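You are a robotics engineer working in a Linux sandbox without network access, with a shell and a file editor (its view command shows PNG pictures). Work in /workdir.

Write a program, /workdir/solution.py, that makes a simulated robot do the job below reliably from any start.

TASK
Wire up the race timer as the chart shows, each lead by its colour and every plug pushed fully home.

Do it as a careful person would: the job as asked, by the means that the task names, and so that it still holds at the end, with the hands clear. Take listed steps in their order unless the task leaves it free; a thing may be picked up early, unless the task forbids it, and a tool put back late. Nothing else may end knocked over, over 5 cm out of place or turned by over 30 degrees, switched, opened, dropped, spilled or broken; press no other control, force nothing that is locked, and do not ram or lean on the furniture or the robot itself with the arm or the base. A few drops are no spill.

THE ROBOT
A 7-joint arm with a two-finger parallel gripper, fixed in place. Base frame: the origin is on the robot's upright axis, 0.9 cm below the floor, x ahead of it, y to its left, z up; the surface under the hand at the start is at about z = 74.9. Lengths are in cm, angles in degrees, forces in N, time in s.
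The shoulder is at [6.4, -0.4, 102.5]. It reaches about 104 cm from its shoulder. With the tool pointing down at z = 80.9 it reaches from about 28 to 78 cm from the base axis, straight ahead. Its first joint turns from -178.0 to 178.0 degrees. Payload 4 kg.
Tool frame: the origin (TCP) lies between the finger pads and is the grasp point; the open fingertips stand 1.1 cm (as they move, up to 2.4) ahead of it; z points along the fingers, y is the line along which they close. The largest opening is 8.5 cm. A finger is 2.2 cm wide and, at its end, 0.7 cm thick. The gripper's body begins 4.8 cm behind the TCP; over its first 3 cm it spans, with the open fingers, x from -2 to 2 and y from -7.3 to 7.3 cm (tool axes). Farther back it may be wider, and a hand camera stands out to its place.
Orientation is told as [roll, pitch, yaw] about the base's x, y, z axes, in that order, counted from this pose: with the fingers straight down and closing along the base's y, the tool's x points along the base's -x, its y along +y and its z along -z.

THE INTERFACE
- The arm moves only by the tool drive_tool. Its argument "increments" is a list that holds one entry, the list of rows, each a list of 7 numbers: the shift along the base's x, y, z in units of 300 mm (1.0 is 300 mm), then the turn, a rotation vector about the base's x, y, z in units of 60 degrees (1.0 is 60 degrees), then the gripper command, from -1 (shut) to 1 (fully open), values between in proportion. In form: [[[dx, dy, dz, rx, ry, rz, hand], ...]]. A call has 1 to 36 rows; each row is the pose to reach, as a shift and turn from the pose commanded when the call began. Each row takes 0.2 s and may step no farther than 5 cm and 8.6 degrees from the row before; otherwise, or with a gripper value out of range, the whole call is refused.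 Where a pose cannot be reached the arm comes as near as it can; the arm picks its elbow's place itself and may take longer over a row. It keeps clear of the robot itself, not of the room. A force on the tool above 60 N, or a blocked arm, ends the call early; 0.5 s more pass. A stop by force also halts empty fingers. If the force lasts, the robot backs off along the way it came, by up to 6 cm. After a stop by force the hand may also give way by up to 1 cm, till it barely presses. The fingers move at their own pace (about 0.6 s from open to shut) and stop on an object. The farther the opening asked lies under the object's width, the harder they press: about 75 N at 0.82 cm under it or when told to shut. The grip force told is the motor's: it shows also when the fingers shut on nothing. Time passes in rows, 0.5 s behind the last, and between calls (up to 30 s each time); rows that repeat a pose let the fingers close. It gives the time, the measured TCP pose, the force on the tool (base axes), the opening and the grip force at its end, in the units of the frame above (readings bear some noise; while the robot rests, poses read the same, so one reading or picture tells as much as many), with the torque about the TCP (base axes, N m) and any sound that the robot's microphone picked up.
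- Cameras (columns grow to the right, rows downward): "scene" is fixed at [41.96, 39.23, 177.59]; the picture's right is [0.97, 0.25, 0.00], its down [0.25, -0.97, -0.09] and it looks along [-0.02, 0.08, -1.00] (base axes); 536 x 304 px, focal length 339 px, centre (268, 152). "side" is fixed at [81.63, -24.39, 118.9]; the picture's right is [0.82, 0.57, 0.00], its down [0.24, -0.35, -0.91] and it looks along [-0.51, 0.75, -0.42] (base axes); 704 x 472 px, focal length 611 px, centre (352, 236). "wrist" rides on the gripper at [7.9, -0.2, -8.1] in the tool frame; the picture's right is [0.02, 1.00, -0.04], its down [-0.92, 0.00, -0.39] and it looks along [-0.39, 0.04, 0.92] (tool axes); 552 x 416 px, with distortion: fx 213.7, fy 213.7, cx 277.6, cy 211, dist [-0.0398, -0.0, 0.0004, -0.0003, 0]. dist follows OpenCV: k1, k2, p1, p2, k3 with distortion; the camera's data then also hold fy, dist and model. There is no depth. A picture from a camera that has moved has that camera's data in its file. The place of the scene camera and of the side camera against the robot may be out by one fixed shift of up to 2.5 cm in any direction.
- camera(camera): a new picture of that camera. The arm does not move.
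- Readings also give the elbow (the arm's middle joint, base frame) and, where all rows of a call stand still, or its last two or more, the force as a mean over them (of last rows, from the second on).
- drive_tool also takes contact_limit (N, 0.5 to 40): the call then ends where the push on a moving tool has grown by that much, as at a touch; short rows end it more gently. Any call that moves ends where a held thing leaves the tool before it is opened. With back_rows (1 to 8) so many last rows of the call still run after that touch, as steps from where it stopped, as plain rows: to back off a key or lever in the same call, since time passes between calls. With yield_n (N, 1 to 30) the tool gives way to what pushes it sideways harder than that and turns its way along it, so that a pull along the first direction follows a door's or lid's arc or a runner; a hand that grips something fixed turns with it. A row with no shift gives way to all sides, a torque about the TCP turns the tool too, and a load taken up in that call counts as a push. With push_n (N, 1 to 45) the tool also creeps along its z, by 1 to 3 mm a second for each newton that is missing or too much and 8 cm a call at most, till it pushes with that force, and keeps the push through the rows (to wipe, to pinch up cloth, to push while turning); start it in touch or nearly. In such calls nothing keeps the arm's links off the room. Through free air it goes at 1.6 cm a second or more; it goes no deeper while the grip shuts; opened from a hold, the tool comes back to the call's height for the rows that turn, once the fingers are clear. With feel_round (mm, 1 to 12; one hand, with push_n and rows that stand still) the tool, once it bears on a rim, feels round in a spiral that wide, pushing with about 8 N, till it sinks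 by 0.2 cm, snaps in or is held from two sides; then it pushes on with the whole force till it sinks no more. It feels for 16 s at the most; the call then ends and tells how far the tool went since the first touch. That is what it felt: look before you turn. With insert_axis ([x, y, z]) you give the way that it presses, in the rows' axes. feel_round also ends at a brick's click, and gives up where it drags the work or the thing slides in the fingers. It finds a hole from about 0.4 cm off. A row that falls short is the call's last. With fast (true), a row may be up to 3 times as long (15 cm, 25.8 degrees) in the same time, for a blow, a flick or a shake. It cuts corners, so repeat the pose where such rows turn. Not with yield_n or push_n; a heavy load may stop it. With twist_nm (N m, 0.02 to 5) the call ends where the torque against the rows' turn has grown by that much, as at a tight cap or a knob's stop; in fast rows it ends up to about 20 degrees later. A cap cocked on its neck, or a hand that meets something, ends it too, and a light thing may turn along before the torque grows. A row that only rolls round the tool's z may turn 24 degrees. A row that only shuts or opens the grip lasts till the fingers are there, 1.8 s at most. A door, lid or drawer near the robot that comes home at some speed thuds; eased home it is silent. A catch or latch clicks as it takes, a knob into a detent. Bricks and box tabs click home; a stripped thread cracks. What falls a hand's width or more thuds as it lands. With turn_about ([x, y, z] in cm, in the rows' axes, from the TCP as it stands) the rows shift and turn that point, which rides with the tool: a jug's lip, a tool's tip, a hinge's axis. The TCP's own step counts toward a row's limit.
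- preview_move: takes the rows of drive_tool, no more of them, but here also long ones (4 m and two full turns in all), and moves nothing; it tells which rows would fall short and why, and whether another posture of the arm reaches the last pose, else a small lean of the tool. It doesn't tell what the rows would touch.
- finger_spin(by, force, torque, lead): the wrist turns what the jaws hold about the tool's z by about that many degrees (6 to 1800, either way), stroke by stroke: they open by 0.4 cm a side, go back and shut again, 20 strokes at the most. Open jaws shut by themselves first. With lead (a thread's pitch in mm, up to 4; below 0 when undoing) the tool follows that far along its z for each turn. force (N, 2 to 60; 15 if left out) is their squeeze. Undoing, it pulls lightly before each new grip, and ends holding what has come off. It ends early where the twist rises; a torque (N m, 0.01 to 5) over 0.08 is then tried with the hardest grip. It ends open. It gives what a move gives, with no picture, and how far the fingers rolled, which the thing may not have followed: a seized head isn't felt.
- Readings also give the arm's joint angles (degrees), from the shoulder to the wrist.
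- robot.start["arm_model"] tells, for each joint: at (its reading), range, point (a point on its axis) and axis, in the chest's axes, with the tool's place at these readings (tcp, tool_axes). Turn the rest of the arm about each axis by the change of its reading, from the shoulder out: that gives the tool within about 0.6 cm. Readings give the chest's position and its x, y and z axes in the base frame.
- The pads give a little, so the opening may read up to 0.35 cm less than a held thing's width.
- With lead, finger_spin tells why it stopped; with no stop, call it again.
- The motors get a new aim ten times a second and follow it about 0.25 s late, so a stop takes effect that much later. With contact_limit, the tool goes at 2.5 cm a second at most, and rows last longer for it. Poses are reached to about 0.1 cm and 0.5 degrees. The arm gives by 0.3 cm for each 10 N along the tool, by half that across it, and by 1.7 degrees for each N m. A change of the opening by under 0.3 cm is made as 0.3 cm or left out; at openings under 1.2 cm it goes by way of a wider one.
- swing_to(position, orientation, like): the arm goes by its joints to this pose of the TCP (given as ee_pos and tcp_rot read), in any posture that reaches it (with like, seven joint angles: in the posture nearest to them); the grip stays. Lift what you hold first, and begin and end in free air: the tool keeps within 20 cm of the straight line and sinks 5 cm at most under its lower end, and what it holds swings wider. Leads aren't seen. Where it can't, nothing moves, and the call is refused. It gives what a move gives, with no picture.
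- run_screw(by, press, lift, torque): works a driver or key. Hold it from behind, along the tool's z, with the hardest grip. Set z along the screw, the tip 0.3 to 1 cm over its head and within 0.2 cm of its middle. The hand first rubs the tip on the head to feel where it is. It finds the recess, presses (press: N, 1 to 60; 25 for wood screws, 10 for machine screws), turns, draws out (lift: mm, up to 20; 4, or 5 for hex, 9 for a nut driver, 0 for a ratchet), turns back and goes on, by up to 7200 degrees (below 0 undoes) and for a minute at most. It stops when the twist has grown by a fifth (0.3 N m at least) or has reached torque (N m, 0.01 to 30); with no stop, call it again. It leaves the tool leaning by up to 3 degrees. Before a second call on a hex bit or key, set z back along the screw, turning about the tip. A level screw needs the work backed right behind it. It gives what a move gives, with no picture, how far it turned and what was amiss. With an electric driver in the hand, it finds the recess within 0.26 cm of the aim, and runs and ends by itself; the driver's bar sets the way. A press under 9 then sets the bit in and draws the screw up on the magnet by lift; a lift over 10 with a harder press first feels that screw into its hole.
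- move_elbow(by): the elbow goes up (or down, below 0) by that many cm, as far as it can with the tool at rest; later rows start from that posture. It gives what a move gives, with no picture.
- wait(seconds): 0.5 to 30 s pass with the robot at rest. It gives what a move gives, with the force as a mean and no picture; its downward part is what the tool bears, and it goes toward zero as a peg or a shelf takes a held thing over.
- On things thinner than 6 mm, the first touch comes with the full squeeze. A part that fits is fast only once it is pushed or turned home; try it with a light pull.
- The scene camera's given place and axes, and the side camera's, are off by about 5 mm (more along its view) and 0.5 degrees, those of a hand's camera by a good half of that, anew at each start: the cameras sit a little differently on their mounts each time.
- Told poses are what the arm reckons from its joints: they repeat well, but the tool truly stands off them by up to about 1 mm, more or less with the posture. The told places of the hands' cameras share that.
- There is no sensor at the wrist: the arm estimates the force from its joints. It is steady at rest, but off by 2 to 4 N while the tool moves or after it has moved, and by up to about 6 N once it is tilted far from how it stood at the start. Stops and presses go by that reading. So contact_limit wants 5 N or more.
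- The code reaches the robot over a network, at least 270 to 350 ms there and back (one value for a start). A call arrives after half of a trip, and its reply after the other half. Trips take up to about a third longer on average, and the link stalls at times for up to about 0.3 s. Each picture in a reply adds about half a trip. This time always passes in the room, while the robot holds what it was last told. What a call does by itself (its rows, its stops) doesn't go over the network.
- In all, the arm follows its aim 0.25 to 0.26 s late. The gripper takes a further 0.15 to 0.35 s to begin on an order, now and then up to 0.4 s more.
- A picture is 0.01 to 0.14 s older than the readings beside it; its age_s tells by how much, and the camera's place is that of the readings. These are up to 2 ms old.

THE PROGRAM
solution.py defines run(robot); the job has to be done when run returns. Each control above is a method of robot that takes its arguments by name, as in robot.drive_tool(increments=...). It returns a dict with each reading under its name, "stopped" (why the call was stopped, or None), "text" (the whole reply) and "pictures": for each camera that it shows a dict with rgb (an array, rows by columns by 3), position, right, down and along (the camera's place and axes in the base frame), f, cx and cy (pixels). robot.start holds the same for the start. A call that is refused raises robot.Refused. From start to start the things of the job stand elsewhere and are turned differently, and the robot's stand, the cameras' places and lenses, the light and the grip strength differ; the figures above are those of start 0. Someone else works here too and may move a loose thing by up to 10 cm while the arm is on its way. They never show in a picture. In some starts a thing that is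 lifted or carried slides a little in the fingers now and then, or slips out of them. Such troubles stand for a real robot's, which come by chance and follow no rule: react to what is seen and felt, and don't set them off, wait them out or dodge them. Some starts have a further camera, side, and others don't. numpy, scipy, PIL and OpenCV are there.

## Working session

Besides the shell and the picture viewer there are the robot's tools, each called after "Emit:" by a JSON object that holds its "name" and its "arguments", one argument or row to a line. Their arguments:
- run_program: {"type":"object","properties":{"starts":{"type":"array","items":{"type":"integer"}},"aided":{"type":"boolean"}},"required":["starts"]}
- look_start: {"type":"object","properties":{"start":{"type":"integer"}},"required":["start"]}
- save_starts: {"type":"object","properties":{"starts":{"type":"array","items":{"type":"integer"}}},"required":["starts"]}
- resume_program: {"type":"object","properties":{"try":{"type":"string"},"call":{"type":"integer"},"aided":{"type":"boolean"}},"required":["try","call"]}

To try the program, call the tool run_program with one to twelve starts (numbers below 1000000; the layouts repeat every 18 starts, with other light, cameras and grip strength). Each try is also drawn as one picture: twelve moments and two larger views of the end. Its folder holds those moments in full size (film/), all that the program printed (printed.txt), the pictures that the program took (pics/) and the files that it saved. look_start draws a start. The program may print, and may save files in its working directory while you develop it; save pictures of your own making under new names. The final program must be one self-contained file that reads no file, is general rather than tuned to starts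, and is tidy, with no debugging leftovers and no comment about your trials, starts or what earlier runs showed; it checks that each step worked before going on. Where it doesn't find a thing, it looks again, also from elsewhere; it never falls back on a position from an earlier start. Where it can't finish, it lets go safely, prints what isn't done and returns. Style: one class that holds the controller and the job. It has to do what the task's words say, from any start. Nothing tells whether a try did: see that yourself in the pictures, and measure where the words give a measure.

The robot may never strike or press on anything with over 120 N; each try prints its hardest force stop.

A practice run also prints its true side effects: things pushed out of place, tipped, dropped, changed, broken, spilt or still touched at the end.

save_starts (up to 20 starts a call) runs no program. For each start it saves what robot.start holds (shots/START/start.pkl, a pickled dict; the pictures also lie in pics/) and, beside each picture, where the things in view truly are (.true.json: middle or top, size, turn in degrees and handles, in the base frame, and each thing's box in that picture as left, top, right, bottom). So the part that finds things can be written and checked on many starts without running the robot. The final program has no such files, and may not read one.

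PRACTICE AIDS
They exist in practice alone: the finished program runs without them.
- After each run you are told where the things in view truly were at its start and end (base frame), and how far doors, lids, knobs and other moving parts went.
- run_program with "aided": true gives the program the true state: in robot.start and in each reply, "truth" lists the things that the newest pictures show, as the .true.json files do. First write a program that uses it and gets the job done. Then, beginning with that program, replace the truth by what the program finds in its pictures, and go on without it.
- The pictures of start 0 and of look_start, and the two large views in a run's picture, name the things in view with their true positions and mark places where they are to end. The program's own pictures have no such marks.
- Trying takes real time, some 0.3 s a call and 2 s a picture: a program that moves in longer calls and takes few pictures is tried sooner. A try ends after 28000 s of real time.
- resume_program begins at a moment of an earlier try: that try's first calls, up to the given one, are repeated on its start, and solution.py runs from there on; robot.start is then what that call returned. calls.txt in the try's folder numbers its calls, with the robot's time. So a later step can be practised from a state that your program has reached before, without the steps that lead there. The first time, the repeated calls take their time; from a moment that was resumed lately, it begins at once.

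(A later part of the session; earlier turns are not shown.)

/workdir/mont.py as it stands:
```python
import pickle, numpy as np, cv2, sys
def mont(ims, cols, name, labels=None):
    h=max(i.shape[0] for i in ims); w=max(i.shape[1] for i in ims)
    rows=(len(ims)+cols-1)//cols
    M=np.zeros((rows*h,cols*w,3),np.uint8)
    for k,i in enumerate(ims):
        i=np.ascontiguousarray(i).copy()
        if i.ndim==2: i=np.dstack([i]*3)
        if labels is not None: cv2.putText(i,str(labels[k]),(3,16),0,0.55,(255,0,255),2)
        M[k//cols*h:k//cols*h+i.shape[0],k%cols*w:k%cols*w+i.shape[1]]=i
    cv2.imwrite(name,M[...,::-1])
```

View /workdir/v/a.png

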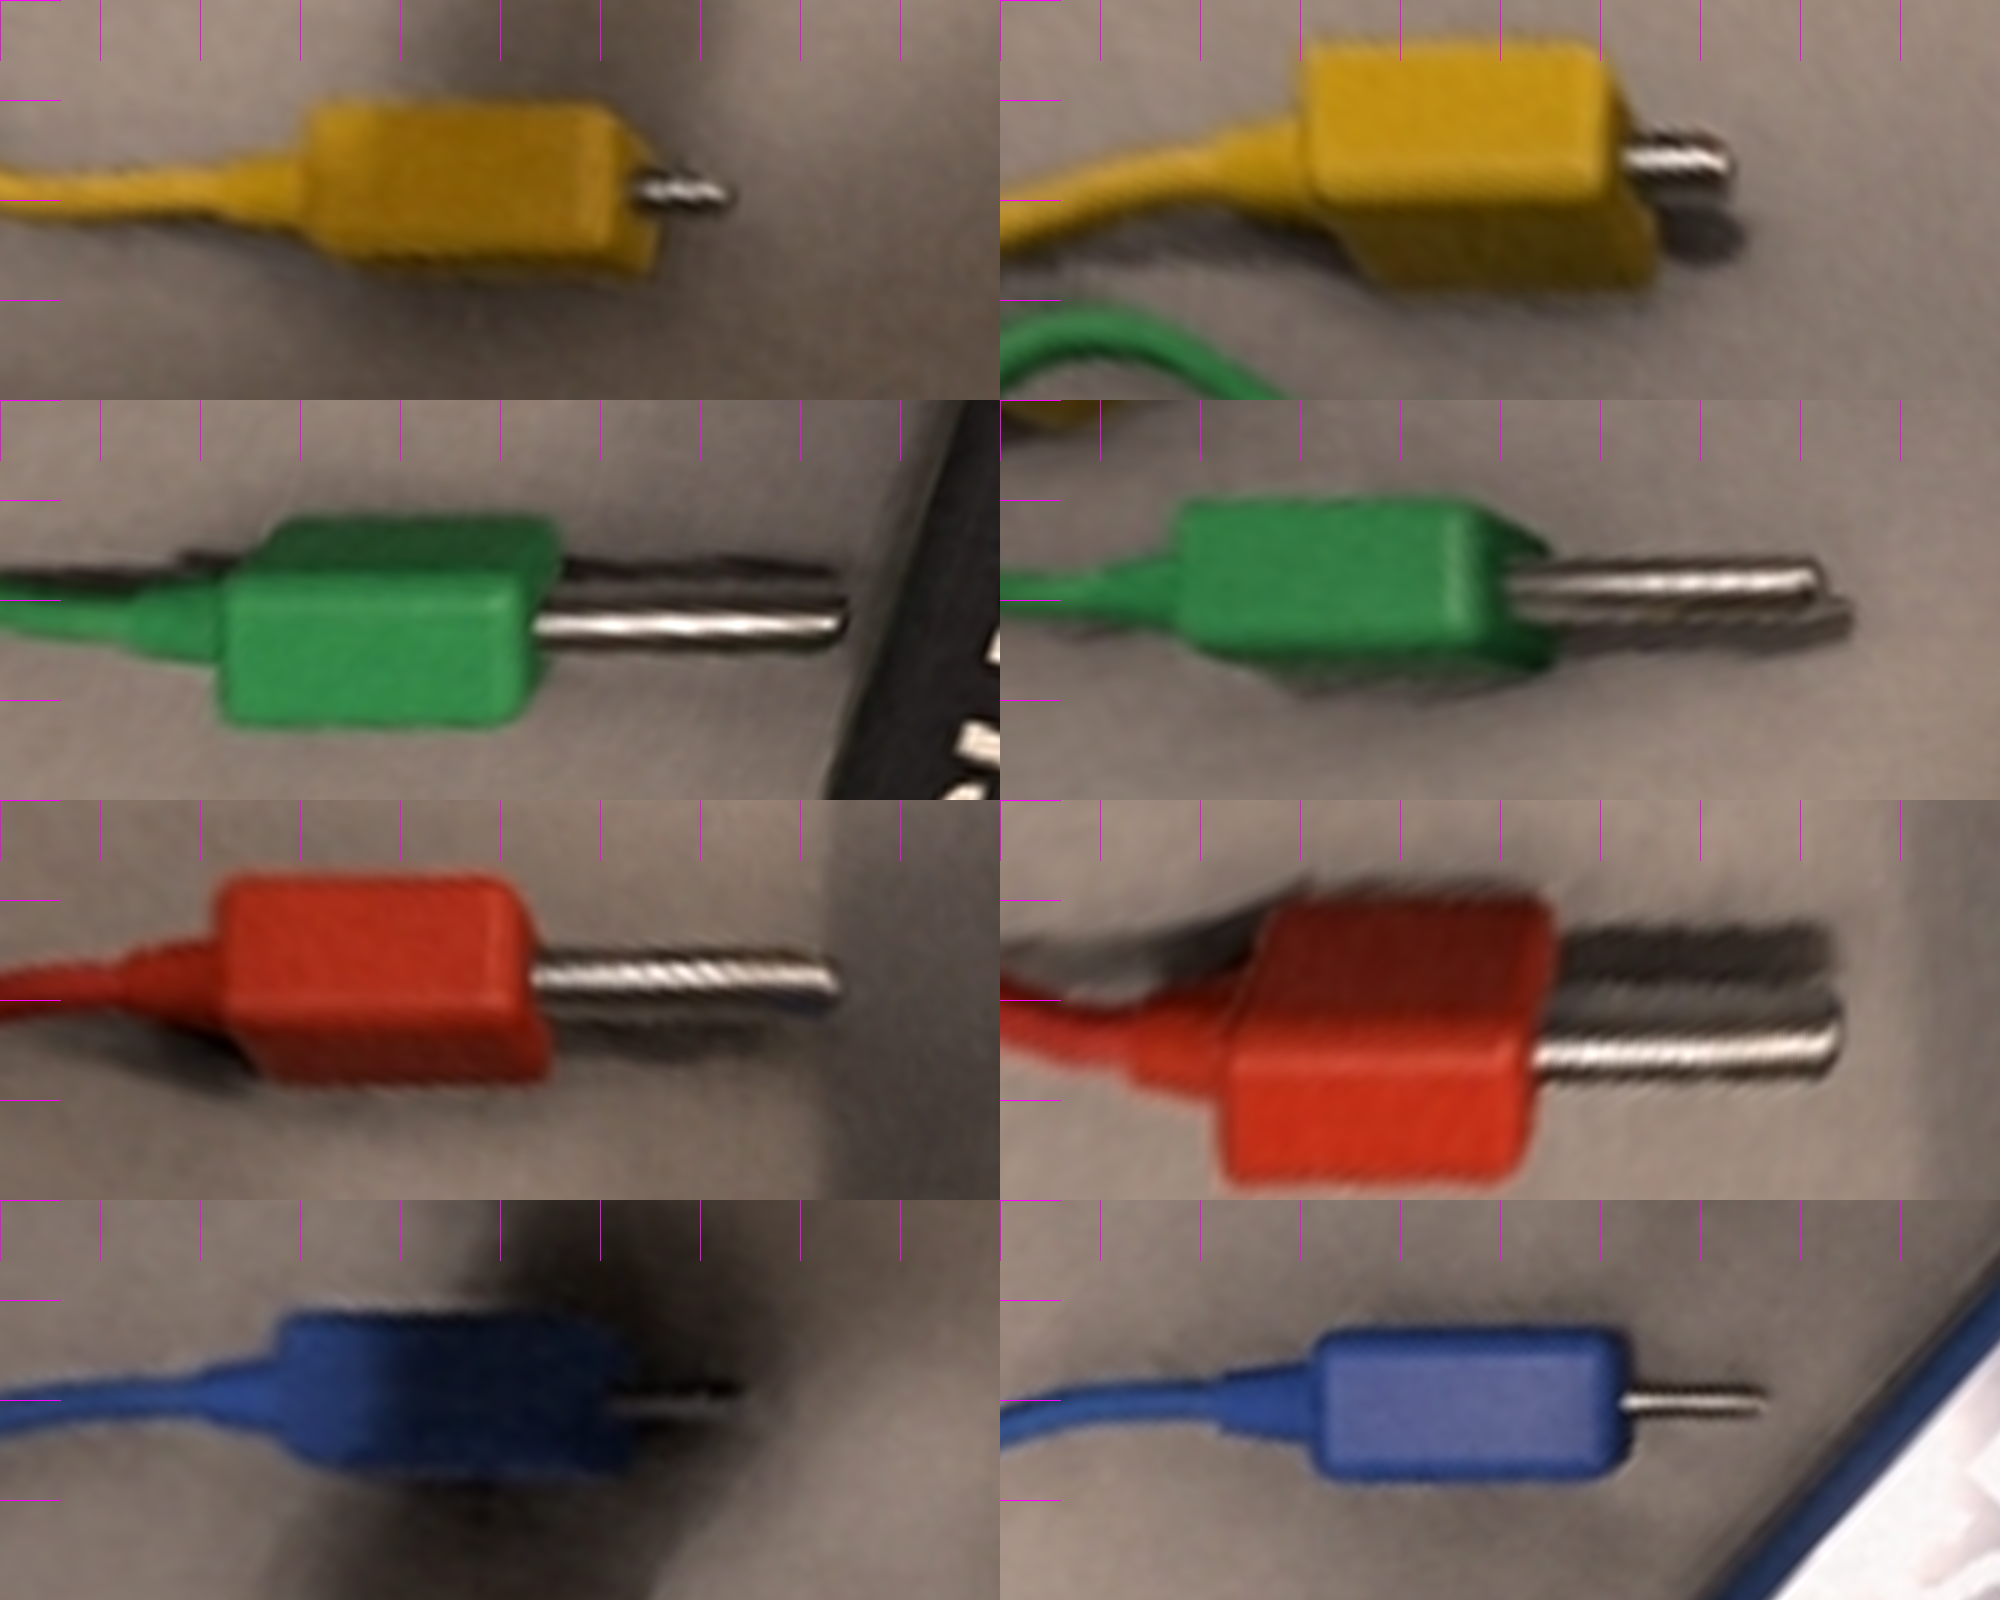

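```bash
cd /workdir; cat > base.py <<'E'
import numpy as np, pickle, time, os
from scipy.spatial.transform import Rotation as Rot
np.set_printoptions(precision=2,suppress=True,linewidth=200)
R0=np.diag([-1.,1,-1]); Z=np.array([0,0,1.])
def unit(a): return np.array([np.cos(np.radians(a)),np.sin(np.radians(a)),0])
def frame(head,tilt):
    h=unit(head); b=np.radians(tilt); z=np.sin(b)*h-np.cos(b)*Z; x=np.cos(b)*h+np.sin(b)*Z
    return np.array([x,np.cross(z,x),z]).T
class J:
    def __init__(s,robot):
        s.r=robot; s.last=robot.start; s.T=robot.start.get('truth')
        s.sync(); s.g=s.last['grip_width']/4.25-1; s.log=[]
        s.g=min(s.g,1)
    def sync(s): s.p,s.R=s.meas()
    def meas(s):
        return np.array(s.last['ee_pos'],float), Rot.from_euler('xyz',s.last['tcp_rot'],degrees=True).as_matrix()@R0
    def say(s,w):
        l=s.last
        print(w,'t',l['time_s'],'cmd',s.p,'pos',l['ee_pos'],'drot',Rot.from_matrix(s.meas()[1]@s.R.T).as_rotvec(degrees=True),'F',l['wrist_force'],'T',l['ft_torque'],'g',l['grip_width'],l['gripper_force'],'q',l['joint angles'],{k:v for k,v in l.items() if k not in ('text','truth','pictures','time_s','ee_pos','tcp_rot','wrist_force','ft_torque','grip_width','gripper_force','joint angles','elbow','chest position','chest axes') and v is not None})
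    def move(s,p=None,R=None,w=None,step=2.5,hold=0,**kw):
        p=s.p if p is None else p; R=s.R if R is None else R
        g=s.g if w is None else w/4.25-1
        d=np.array(p)-s.p; rv=Rot.from_matrix(R@s.R.T).as_rotvec(degrees=True)
        n=int(max(np.linalg.norm(d)/step,np.linalg.norm(rv)/6))+1
        rows=[[*(d*k/n/30),*(rv*k/n/60),g] for k in range(1,n+1)]; rows+=[rows[-1]]*hold
        s.last=s.r.drive_tool(increments=[[[float(x) for x in r] for r in rows]],**kw)
        s.p=np.array(p,float); s.R=R; s.g=g
        s.say('move')
        if s.last['stopped'] or 'push_n' in kw: s.sync()
    def swing(s,p,R,like):
        s.last=s.r.swing_to(position=[float(x) for x in p],orientation=[float(x) for x in Rot.from_matrix(R@R0.T).as_euler('xyz',degrees=True)],like=[float(x) for x in like])
        s.p=np.array(p,float); s.R=R; s.say('swing')
    def pic(s,*cs):
        for c in cs or ('wrist',):
            r=s.r.camera(camera=c); r['pose']=s.meas(); s.log.append(r); s.T=r.get('truth')
        pickle.dump(s.log,open('log.pkl','wb'))
    def tr(s,col):
        print('   TRUE',[(t['centre'],t.get('yaw'),t.get('tilt')) for t in s.T if t['name']==col+' plug'])
E
cat > exp.py <<'E'
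S=dict(zip(['GOAL','DISP','D','C','B','A','SUP','START'],np.array([[60.44,16.44,79.44],[53.07,23.26,79.44],[46.04,29.8,79.44],[42.04,33.52,79.44],[26.79,47.66,79.44],[22.79,51.37,79.44],[15.73,57.9,79.44],[8.39,64.71,79.44]])))
PIN=dict(red=3.05,green=3.05,blue=1.5,yellow=1.05)
def one(j,col,near,sock,al,head,**kw):
    t=min([t for t in j.T if t['name']==col+' plug'],key=lambda t:np.linalg.norm(np.array(t['centre'][:2])-near))
    d=unit(t['yaw']-90); c=np.array(t['centre'])-d*(PIN[col]-0.85)/2; c[2]=75.67
    R=frame(t['yaw']+90,-al); back=1.9
    p=c-R[:,2]*back
    j.move(p+Z*10,R,3.5); j.pic()
    j.move(p+Z*3); j.pic('wrist','side')
    j.move(p-Z*1.5,contact_limit=6,step=0.25); j.move(hold=2)
    j.move(j.p+Z*0.4); j.pic('wrist','side')
    j.move(w=0,hold=4); j.pic('wrist','side'); j.tr(col)
    off=j.R.T@(c-j.p); off[1]=0; print('off',off)
    j.move(j.p+Z*5); j.pic('wrist','side'); j.tr(col)
    R=frame(head,90-al); g=S[sock]+Z*(1.5+PIN[col])-R@off
    j.move((j.p+g)/2+Z*4,frame(head,30)); 
    j.move(g+Z*2,R); j.move(g+Z*.7); j.pic('wrist','side'); j.tr(col)
    j.move(g-Z*(PIN[col]+.5),contact_limit=6,step=0.2); j.pic('wrist','side'); j.tr(col)
    j.move(hold=5,push_n=25,feel_round=4,insert_axis=[0,0,-1]); j.pic('wrist','side'); j.tr(col)
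    j.move(hold=2)
    j.move(j.p+Z*.2,hold=2)
    j.move(w=3.5,hold=3);j.pic('wrist','side'); j.tr(col)
    j.move(j.p-R[:,2]*6);j.pic('wrist','side'); j.tr(col)
    j.move(j.p+Z*10,frame(head,40));j.pic('wrist','side')
    j.move(j.p+unit(head)*8+Z*2,frame(head,0));j.pic('wrist','side'); j.tr(col)
def run(robot):
    j=J(robot)
    j.swing([38,32,100],frame(45,0),[45,20,0,90,0,70,0]); j.pic('wrist','side')
    one(j,'red',[46,45],'C',20,90)
    one(j,'blue',[55,31],'DISP',20,-10)
E
cat base.py exp.py > solution.py
```

```text
(no output)
```

Emit:
{"name": "run_program", "arguments": {
  "starts": [0],
  "aided": true
}}

```text
start 0: the program ran to its end; ended at 122 s after 85 calls; force stops 0; side effects: none; picture: runs/003_start0/film.png
truly, at the start (base frame, cm): yellow timer lead middle [41.4, 62.5, 75.4]; yellow plug middle [33.5, 61.2, 75.7], turned -32.0 degrees; yellow plug middle [42.6, 54.3, 75.7], turned -38.0 degrees; green timer lead middle [33.8, 68.5, 75.2]; green plug middle [17.8, 66.8, 75.7], turned -24.0 degrees; green plug middle [38.0, 55.9, 75.7], turned -70.0 degrees; red timer lead middle [63.4, 40.7, 75.4]; red plug middle [68.0, 24.0, 75.7], turned -41.0 degrees; red plug middle [46.3, 45.2, 75.7], turned -46.0 degrees; blue timer lead middle [58.9, 39.5, 75.3]; blue plug middle [62.5, 35.3, 75.7], turned -13.0 degrees; blue plug middle [55.4, 30.9, 75.7], turned -1.0 degrees
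truly, at the end (base frame, cm): yellow timer lead middle [41.4, 62.5, 75.4]; yellow plug middle [33.5, 61.2, 75.7], turned -32.0 degrees; yellow plug middle [42.6, 54.3, 75.7], turned -38.0 degrees; green timer lead middle [33.8, 68.5, 75.2]; green plug middle [17.8, 66.8, 75.7], turned -24.0 degrees; green plug middle [38.0, 55.9, 75.7], turned -70.0 degrees; red timer lead middle [55.7, 35.0, 80.1]; red plug middle [67.6, 24.6, 75.7], turned -6.0 degrees; red plug middle [42.0, 33.4, 79.8], turned 1.0 degrees; blue timer lead middle [59.4, 21.9, 84.9]; blue plug middle [62.9, 21.6, 77.4], turned -1.0 degrees; blue plug middle [53.1, 23.2, 80.5], turned -99.0 degrees
.48, 0.32] g 1.48 75.4 q [108.6, 94.8, 69.3, 127.5, 3.9, -12.2, -106.9] {'stopped': "stopped in row 6: the arm was blocked (arm near the robot's body); the commanded pose is now the measured one", 'mean force': [-0.55, -3.66, 4.69], "joints allow a turn about the tool's z of": [160.0, 0.0], 'the tool went since the first touch': [-0.11, 0.01, -0.05], 'stops so far': 1, 'stopped in row 6': "the arm was blocked (arm near the robot's body); the commanded pose is now the measured one"}
   TRUE [([62.9, 21.6, 77.4], -1.0, 22), ([53.0, 23.2, 80.4], -99.0, 2)]
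move t 105.0 cmd [50.9  23.56 81.36] pos [50.9, 23.56, 81.36] drot [-0.   0.   0.1] F [-1.0, -2.1, -3.2] T [0.51, -0.46, 0.31] g 1.48 74.4 q [108.6, 94.7, 69.3, 127.5, 4.0, -12.2, -106.8] {'mean force': [-0.99, -2.23, -3.23], "joints allow a turn about the tool's z of": [160.0, 0.0], 'stops so far': 1}
move t 106.4 cmd [50.9  23.56 81.56] pos [50.91, 23.56, 81.37] drot [-0.02  0.31  0.11] F [-1.4, -2.2, -10.5] T [0.51, -0.31, 0.27] g 1.48 74.7 q [108.4, 94.3, 69.3, 127.6, 4.2, -12.4, -106.6] {'mean force': [-1.18, -2.41, -9.11], "joints allow a turn about the tool's z of": [160.0, 0.0], 'stops so far': 1}
move t 109.3 cmd [50.9  23.56 81.56] pos [50.92, 23.56, 81.4] drot [0.05 0.4  0.1 ] F [-1.0, -1.9, -3.9] T [0.48, -0.52, 0.29] g 3.53 0.0 q [108.3, 94.1, 69.3, 127.6, 4.3, -12.5, -106.5] {'mean force': [-1.2, -1.84, -4.14], "joints allow a turn about the tool's z of": [160.0, 0.0], 'stops so far': 1}
   TRUE [([62.9, 21.6, 77.4], -1.0, 22), ([53.1, 23.2, 80.5], -99.0, 0)]
move t 114.9 cmd [45.35 24.54 83.61] pos [45.22, 24.61, 83.62] drot [ 0.24 -0.03  0.16] F [-2.7, -3.8, -3.5] T [0.29, -0.49, 0.44] g 3.53 0.0 q [108.3, 74.6, 51.1, 131.1, -73.4, -24.6, -24.6] {"joints allow a turn about the tool's z of": [160.0, 0.0], 'stops so far': 1}
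   TRUE [([62.9, 21.6, 77.4], -1.0, 22), ([53.1, 23.2, 80.5], -99.0, 0)]
move t 118.0 cmd [45.35 24.54 93.61] pos [45.31, 24.58, 93.62] drot [0.09 0.09 0.06] F [-3.2, -1.3, -2.7] T [0.22, -0.46, -0.09] g 3.53 0.1 q [108.4, 48.5, 87.8, 122.8, -49.2, 27.6, -7.3] {"joints allow a turn about the tool's z of": [190.0, -290.0], 'stops so far': 1}
move t 121.2 cmd [53.23 23.15 95.61] pos [53.19, 23.16, 95.66] drot [0.02 0.1  0.  ] F [2.3, -0.6, 0.0] T [0.07, 0.18, -0.02] g 3.53 0.0 q [59.9, 46.3, 68.0, 78.7, -42.5, 82.6, -3.4] {"joints allow a turn about the tool's z of": [190.0, -250.0], 'stops so far': 1}
   TRUE [([62.9, 21.6, 77.4], -1.0, 22), ([53.1, 23.2, 80.5], -99.0, 0)]
```

```bash
cd /workdir; sed "s/\"joints allow a turn about the tool's z of\": \[[^]]*\]//" runs/003_start0/printed.txt; python3 -c "
from mont import *
L=pickle.load(open('runs/003_start0/log.pkl','rb'))
W=[r['pictures']['wrist'] for r in L if 'wrist' in r['pictures']]
mont([w['rgb'] for w in W[1:13]],4,'v/a.png',range(1,20))
mont([w['rgb'] for w in W[13:]],4,'v/b.png',range(13,40))
S=[r['pictures']['side'] for r in L if 'side' in r['pictures']]
k=[3,4,5,7,11,14,16,18,22]
mont([S[i]['rgb'] for i in k],3,'v/c.png',k)
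"
```

```text
swing t 7.5 cmd [ 38.  32. 100.] pos [37.97, 32.01, 99.99] drot [-0.07  0.07  0.1 ] F [-1.2, -0.6, -1.2] T [0.1, -0.27, 0.04] g 8.51 0.0 q [46.9, 21.8, 2.9, 87.8, -1.1, 70.5, 1.2] {}
move t 11.3 cmd [47.56 46.42 87.46] pos [47.23, 45.86, 87.91] drot [ 0.56 -0.57  0.2 ] F [1.9, 0.8, -0.3] T [-0.07, 0.17, -0.1] g 3.53 0.1 q [47.6, 74.6, 3.2, 9.0, -4.2, 115.6, -3.2] {'out of reach, approached as far as the arm can': 'row 9 (row 9: joint 6 at its end (1 is at the shoulder); short by 0.8 cm and 1.0 degrees)', }
move t 13.3 cmd [47.56 46.42 80.46] pos [47.2, 45.96, 80.93] drot [ 0.56 -0.57  0.2 ] F [1.4, 1.0, -0.2] T [-0.15, 0.1, -0.03] g 3.53 0.1 q [47.9, 74.7, 3.0, 21.4, -3.8, 103.1, -2.7] {}
move t 18.6 cmd [47.56 46.42 75.96] pos [47.2, 45.92, 77.43] drot [ 0.56 -0.57  0.2 ] F [0.9, -0.7, 1.7] T [0.09, 0.04, 0.0] g 3.53 0.1 q [48.0, 76.4, 2.9, 24.1, -3.7, 98.8, -2.5] {'stopped': "stopped in row 17: the force on the tool changed by as much as was asked; the commanded pose now lies on the row's line, as far along as the tool got", , 'stopped in row 17': "the force on the tool changed by as much as was asked; the commanded pose now lies on the row's line, as far along as the tool got"}
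move t 20.1 cmd [47.2  45.92 77.43] pos [47.21, 45.93, 77.43] drot [0. 0. 0.] F [1.3, -0.4, 1.0] T [0.11, 0.04, 0.01] g 3.53 0.0 q [48.0, 76.3, 2.9, 24.1, -3.7, 98.7, -2.5] {'mean force': [1.3, -0.47, 1.12], }
move t 21.1 cmd [47.2  45.92 77.83] pos [47.28, 45.91, 77.86] drot [ 0.07 -0.07 -0.  ] F [0.5, 0.0, 0.9] T [0.02, -0.06, -0.2] g 3.53 0.0 q [47.9, 76.2, 2.9, 23.5, -3.7, 99.4, -2.5] {}
move t 24.6 cmd [47.2  45.92 77.83] pos [47.29, 45.89, 77.81] drot [ 0.07 -0.07 -0.  ] F [0.4, 0.0, 1.1] T [-0.05, -0.11, -0.15] g 1.48 73.9 q [47.9, 76.3, 2.9, 23.5, -3.7, 99.4, -2.5] {'mean force': [0.43, 0.2, 0.99], }
   TRUE [([68.0, 24.0, 75.7], -41.0, 90), ([46.5, 45.1, 75.7], -46.0, 90)]
off [0.67 0.   2.06]
move t 27.1 cmd [47.2  45.92 82.83] pos [47.18, 45.85, 82.77] drot [0. 0. 0.] F [1.4, 0.3, 0.0] T [-0.03, 0.1, -0.01] g 1.48 74.6 q [47.8, 73.8, 2.8, 20.2, -3.6, 105.2, -2.8] {}
   TRUE [([68.0, 24.0, 75.7], -40.0, 90), ([46.4, 45.1, 80.7], -46.0, 90)]
move t 31.6 cmd [44.62 38.64 87.45] pos [44.62, 38.63, 87.45] drot [-0.    0.09  0.15] F [-2.0, -1.6, -0.7] T [0.26, -0.29, -0.36] g 1.48 75.0 q [9.0, 39.2, -33.4, 102.0, -9.9, 27.1, 65.3] {}
move t 33.8 cmd [42.04 31.36 86.07] pos [42.06, 31.32, 86.08] drot [-0.   -0.03 -0.29] F [1.1, -3.0, 0.1] T [0.24, 0.26, 0.1] g 1.48 74.3 q [-39.1, 84.2, -68.9, 121.3, -1.1, 7.0, 99.9] {}
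move t 34.9 cmd [42.04 31.36 84.77] pos [42.08, 31.34, 84.83] drot [-0.1   0.03 -0.21] F [1.0, -3.4, -0.2] T [0.2, 0.24, 0.25] g 1.48 74.9 q [-38.8, 85.7, -67.8, 120.8, -0.2, 6.8, 100.6] {}
   TRUE [([67.2, 25.3, 75.7], 1.0, 90), ([42.1, 33.4, 83.6], 0.0, 2)]
move t 39.5 cmd [42.04 31.36 80.52] pos [42.03, 31.38, 82.48] drot [ 0.1   0.1  -0.22] F [-1.4, -2.8, -2.5] T [0.28, 0.22, -0.18] g 1.48 74.7 q [-38.7, 89.1, -66.0, 119.8, 1.8, 6.5, 102.1] {'stopped': "stopped in row 14: the force on the tool changed by as much as was asked; the commanded pose now lies on the row's line, as far along as the tool got", , 'stopped in row 14': "the force on the tool changed by as much as was asked; the commanded pose now lies on the row's line, as far along as the tool got"}
   TRUE [([67.2, 25.3, 75.7], -3.0, 90), ([42.1, 33.5, 81.3], 0.0, 1)]
move t 44.8 cmd [42.03 31.38 82.48] pos [42.02, 31.25, 80.87] drot [ 2.4  -0.07  0.61] F [-1.6, -1.4, 1.2] T [0.18, 0.11, -0.21] g 1.48 75.1 q [-40.1, 94.2, -65.5, 117.9, 4.5, 8.8, 104.2] {'stopped': 'stopped in row 6: it sank and bears again, or is held from two sides; the commanded pose is now the measured one', 'mean force': [-1.24, -2.44, 8.38], , 'the tool went since the first touch': [-0.01, -0.14, -1.06], 'heard': 'snap', 'stopped in row 6': 'it sank and bears again, or is held from two sides; the commanded pose is now the measured one'}
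   TRUE [([67.2, 25.3, 75.7], -5.0, 90), ([42.0, 33.4, 79.8], 1.0, 1)]
move t 47.3 cmd [42.02 31.25 80.87] pos [42.02, 31.25, 80.87] drot [0. 0. 0.] F [-1.7, -1.7, 0.8] T [0.16, 0.08, -0.24] g 1.48 74.9 q [-40.1, 94.2, -65.5, 117.8, 4.5, 8.8, 104.2] {'mean force': [-1.63, -1.68, 0.74], }
move t 48.8 cmd [42.02 31.25 81.07] pos [42.02, 31.25, 80.91] drot [-0.1   0.03 -0.  ] F [-2.0, -2.5, -6.0] T [0.09, 0.09, -0.23] g 1.48 74.7 q [-40.0, 93.9, -65.5, 117.9, 4.4, 8.7, 104.0] {'mean force': [-1.87, -2.01, -5.32], }
move t 51.7 cmd [42.02 31.25 81.07] pos [42.01, 31.26, 80.96] drot [-0.2 -0.   0.1] F [-1.3, -1.8, 0.0] T [0.22, 0.07, -0.17] g 3.53 0.1 q [-39.9, 93.7, -65.5, 117.9, 4.4, 8.7, 103.9] {'mean force': [-1.25, -1.96, -0.27], }
   TRUE [([67.2, 25.3, 75.7], -5.0, 90), ([42.0, 33.4, 79.8], 1.0, 0)]
move t 54.2 cmd [42.02 25.61 83.12] pos [42.01, 25.58, 83.09] drot [ 0.2   0.03 -0.1 ] F [-1.6, -2.6, 0.2] T [0.25, 0.19, -0.33] g 3.53 0.1 q [-48.7, 90.6, -66.2, 118.7, 4.9, 17.3, 103.4] {}
   TRUE [([67.2, 25.3, 75.7], -5.0, 90), ([42.0, 33.4, 79.8], 1.0, 0)]
move t 57.4 cmd [42.02 25.61 93.12] pos [42.01, 25.62, 93.17] drot [ 0.1  -0.23 -0.09] F [-2.6, -1.7, -0.5] T [0.27, -0.32, -0.23] g 3.53 0.1 q [-33.6, 39.6, -63.4, 116.4, -5.9, 28.3, 76.2] {}
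move t 60.8 cmd [42.02 33.61 95.12] pos [42.03, 33.62, 95.19] drot [0.2 0.  0. ] F [-1.5, -0.6, -1.7] T [0.13, -0.3, 0.11] g 3.53 0.0 q [23.5, 33.1, -31.7, 84.4, 18.0, 67.5, 32.1] {}
   TRUE [([67.2, 25.3, 75.7], -5.0, 90), ([42.0, 33.4, 79.8], 1.0, 0)]
move t 64.0 cmd [55.42 31.87 87.46] pos [55.41, 31.99, 87.39] drot [ 0.2  -0.1  -0.07] F [0.1, 0.0, 0.6] T [0.15, -0.01, -0.14] g 3.53 0.1 q [33.4, 58.4, -19.9, 49.5, 30.1, 89.9, 38.2] {}
move t 66.0 cmd [55.42 31.87 80.46] pos [55.41, 31.83, 80.36] drot [ 0.1  -0.19 -0.13] F [0.5, 0.6, 0.4] T [-0.03, 0.14, 0.04] g 3.53 0.2 q [33.3, 62.6, -18.9, 53.8, 30.9, 81.9, 35.4] {}
move t 71.1 cmd [55.42 31.87 75.96] pos [55.43, 31.83, 77.43] drot [ 0.2  -0.1  -0.07] F [0.3, 1.2, -0.3] T [-0.13, 0.14, 0.16] g 3.57 0.2 q [33.3, 64.7, -18.4, 54.7, 31.2, 78.9, 34.7] {'stopped': "stopped in row 16: the force on the tool changed by as much as was asked; the commanded pose now lies on the row's line, as far along as the tool got", , 'stopped in row 16': "the force on the tool changed by as much as was asked; the commanded pose now lies on the row's line, as far along as the tool got"}
move t 72.6 cmd [55.43 31.83 77.43] pos [55.45, 31.84, 77.44] drot [-0.   -0.09 -0.07] F [0.7, 1.3, -0.9] T [-0.11, 0.12, 0.16] g 3.57 0.4 q [33.3, 64.7, -18.3, 54.8, 31.3, 78.8, 34.6] {'mean force': [0.59, 1.32, -0.91], }
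move t 73.6 cmd [55.43 31.83 77.83] pos [55.46, 31.87, 77.84] drot [-0.   -0.09 -0.07] F [0.1, 1.1, -1.0] T [-0.15, -0.03, -0.18] g 3.53 0.1 q [33.3, 64.4, -18.4, 54.7, 31.2, 79.2, 34.7] {}
move t 77.1 cmd [55.43 31.83 77.83] pos [55.46, 31.86, 77.8] drot [-0.   -0.09 -0.07] F [0.2, 1.3, -0.8] T [-0.15, -0.03, -0.17] g 1.48 75.0 q [33.3, 64.4, -18.4, 54.7, 31.2, 79.2, 34.7] {'mean force': [0.19, 1.23, -0.91], }
   TRUE [([62.5, 35.3, 75.7], -13.0, 90), ([55.5, 30.9, 75.7], -1.0, 90)]
off [0.16 0.   2.24]
move t 79.6 cmd [55.43 31.83 82.83] pos [55.39, 31.87, 82.84] drot [-0.   -0.09 -0.07] F [-0.2, -1.8, -0.6] T [0.26, -0.11, -0.17] g 1.48 75.1 q [33.4, 60.7, -18.8, 52.9, 30.2, 84.2, 36.5] {}
   TRUE [([62.7, 35.2, 75.9], -7.0, 90), ([55.4, 30.9, 80.7], -1.0, 90)]
move t 85.0 cmd [53.19 27.73 86.94] pos [53.16, 27.79, 86.97] drot [ 0.09 -0.02  0.05] F [-1.7, -1.1, -1.5] T [0.36, -0.26, 0.22] g 1.48 74.8 q [58.9, 34.9, 22.6, 105.6, 26.0, 24.7, -74.3] {}
move t 87.3 cmd [50.94 23.63 85.05] pos [50.88, 23.73, 85.12] drot [-0.2  -0.17  0.23] F [-1.4, -0.1, -3.4] T [0.28, -0.38, 0.07] g 1.48 74.8 q [107.6, 86.9, 73.7, 129.4, 17.5, -13.1, -111.7] {}
move t 88.3 cmd [50.94 23.63 83.75] pos [50.95, 23.7, 83.7] drot [-0.25 -0.06  0.14] F [-1.6, -1.7, -3.0] T [0.43, -0.34, 0.2] g 1.48 74.9 q [107.4, 88.8, 72.3, 128.7, 16.0, -13.1, -112.4] {}
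   TRUE [([62.8, 21.7, 77.5], 2.0, 18), ([53.1, 23.3, 82.7], -100.0, 1)]
move t 92.9 cmd [50.94 23.63 81.05] pos [51.04, 23.55, 81.53] drot [-0.53  0.19 -0.  ] F [0.1, -3.8, -9.3] T [0.13, -0.63, 0.16] g 1.48 74.5 q [107.2, 91.6, 70.3, 127.7, 13.6, -13.1, -113.0] {'stopped': "stopped in row 14: the force on the tool changed by as much as was asked; the commanded pose now lies on the row's line, as far along as the tool got", , 'heard': 'snap', 'stopped in row 14': "the force on the tool changed by as much as was asked; the commanded pose now lies on the row's line, as far along as the tool got"}
   TRUE [([62.9, 21.6, 77.4], -1.0, 22), ([53.1, 23.2, 80.5], -100.0, 1)]
move t 102.4 cmd [51.04 23.55 81.53] pos [50.9, 23.56, 81.36] drot [-0.61 -2.74  0.44] F [-0.7, -3.0, -2.9] T [0.5, -0.48, 0.32] g 1.48 75.4 q [108.6, 94.8, 69.3, 127.5, 3.9, -12.2, -106.9] {'stopped': "stopped in row 6: the arm was blocked (arm near the robot's body); the commanded pose is now the measured one", 'mean force': [-0.55, -3.66, 4.69], , 'the tool went since the first touch': [-0.11, 0.01, -0.05], 'stops so far': 1, 'stopped in row 6': "the arm was blocked (arm near the robot's body); the commanded pose is now the measured one"}
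   TRUE [([62.9, 21.6, 77.4], -1.0, 22), ([53.0, 23.2, 80.4], -99.0, 2)]
move t 105.0 cmd [50.9  23.56 81.36] pos [50.9, 23.56, 81.36] drot [-0.   0.   0.1] F [-1.0, -2.1, -3.2] T [0.51, -0.46, 0.31] g 1.48 74.4 q [108.6, 94.7, 69.3, 127.5, 4.0, -12.2, -106.8] {'mean force': [-0.99, -2.23, -3.23], , 'stops so far': 1}
move t 106.4 cmd [50.9  23.56 81.56] pos [50.91, 23.56, 81.37] drot [-0.02  0.31  0.11] F [-1.4, -2.2, -10.5] T [0.51, -0.31, 0.27] g 1.48 74.7 q [108.4, 94.3, 69.3, 127.6, 4.2, -12.4, -106.6] {'mean force': [-1.18, -2.41, -9.11], , 'stops so far': 1}
move t 109.3 cmd [50.9  23.56 81.56] pos [50.92, 23.56, 81.4] drot [0.05 0.4  0.1 ] F [-1.0, -1.9, -3.9] T [0.48, -0.52, 0.29] g 3.53 0.0 q [108.3, 94.1, 69.3, 127.6, 4.3, -12.5, -106.5] {'mean force': [-1.2, -1.84, -4.14], , 'stops so far': 1}
   TRUE [([62.9, 21.6, 77.4], -1.0, 22), ([53.1, 23.2, 80.5], -99.0, 0)]
move t 114.9 cmd [45.35 24.54 83.61] pos [45.22, 24.61, 83.62] drot [ 0.24 -0.03  0.16] F [-2.7, -3.8, -3.5] T [0.29, -0.49, 0.44] g 3.53 0.0 q [108.3, 74.6, 51.1, 131.1, -73.4, -24.6, -24.6] {, 'stops so far': 1}
   TRUE [([62.9, 21.6, 77.4], -1.0, 22), ([53.1, 23.2, 80.5], -99.0, 0)]
move t 118.0 cmd [45.35 24.54 93.61] pos [45.31, 24.58, 93.62] drot [0.09 0.09 0.06] F [-3.2, -1.3, -2.7] T [0.22, -0.46, -0.09] g 3.53 0.1 q [108.4, 48.5, 87.8, 122.8, -49.2, 27.6, -7.3] {, 'stops so far': 1}
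move t 121.2 cmd [53.23 23.15 95.61] pos [53.19, 23.16, 95.66] drot [0.02 0.1  0.  ] F [2.3, -0.6, 0.0] T [0.07, 0.18, -0.02] g 3.53 0.0 q [59.9, 46.3, 68.0, 78.7, -42.5, 82.6, -3.4] {, 'stops so far': 1}
   TRUE [([62.9, 21.6, 77.4], -1.0, 22), ([53.1, 23.2, 80.5], -99.0, 0)]
```

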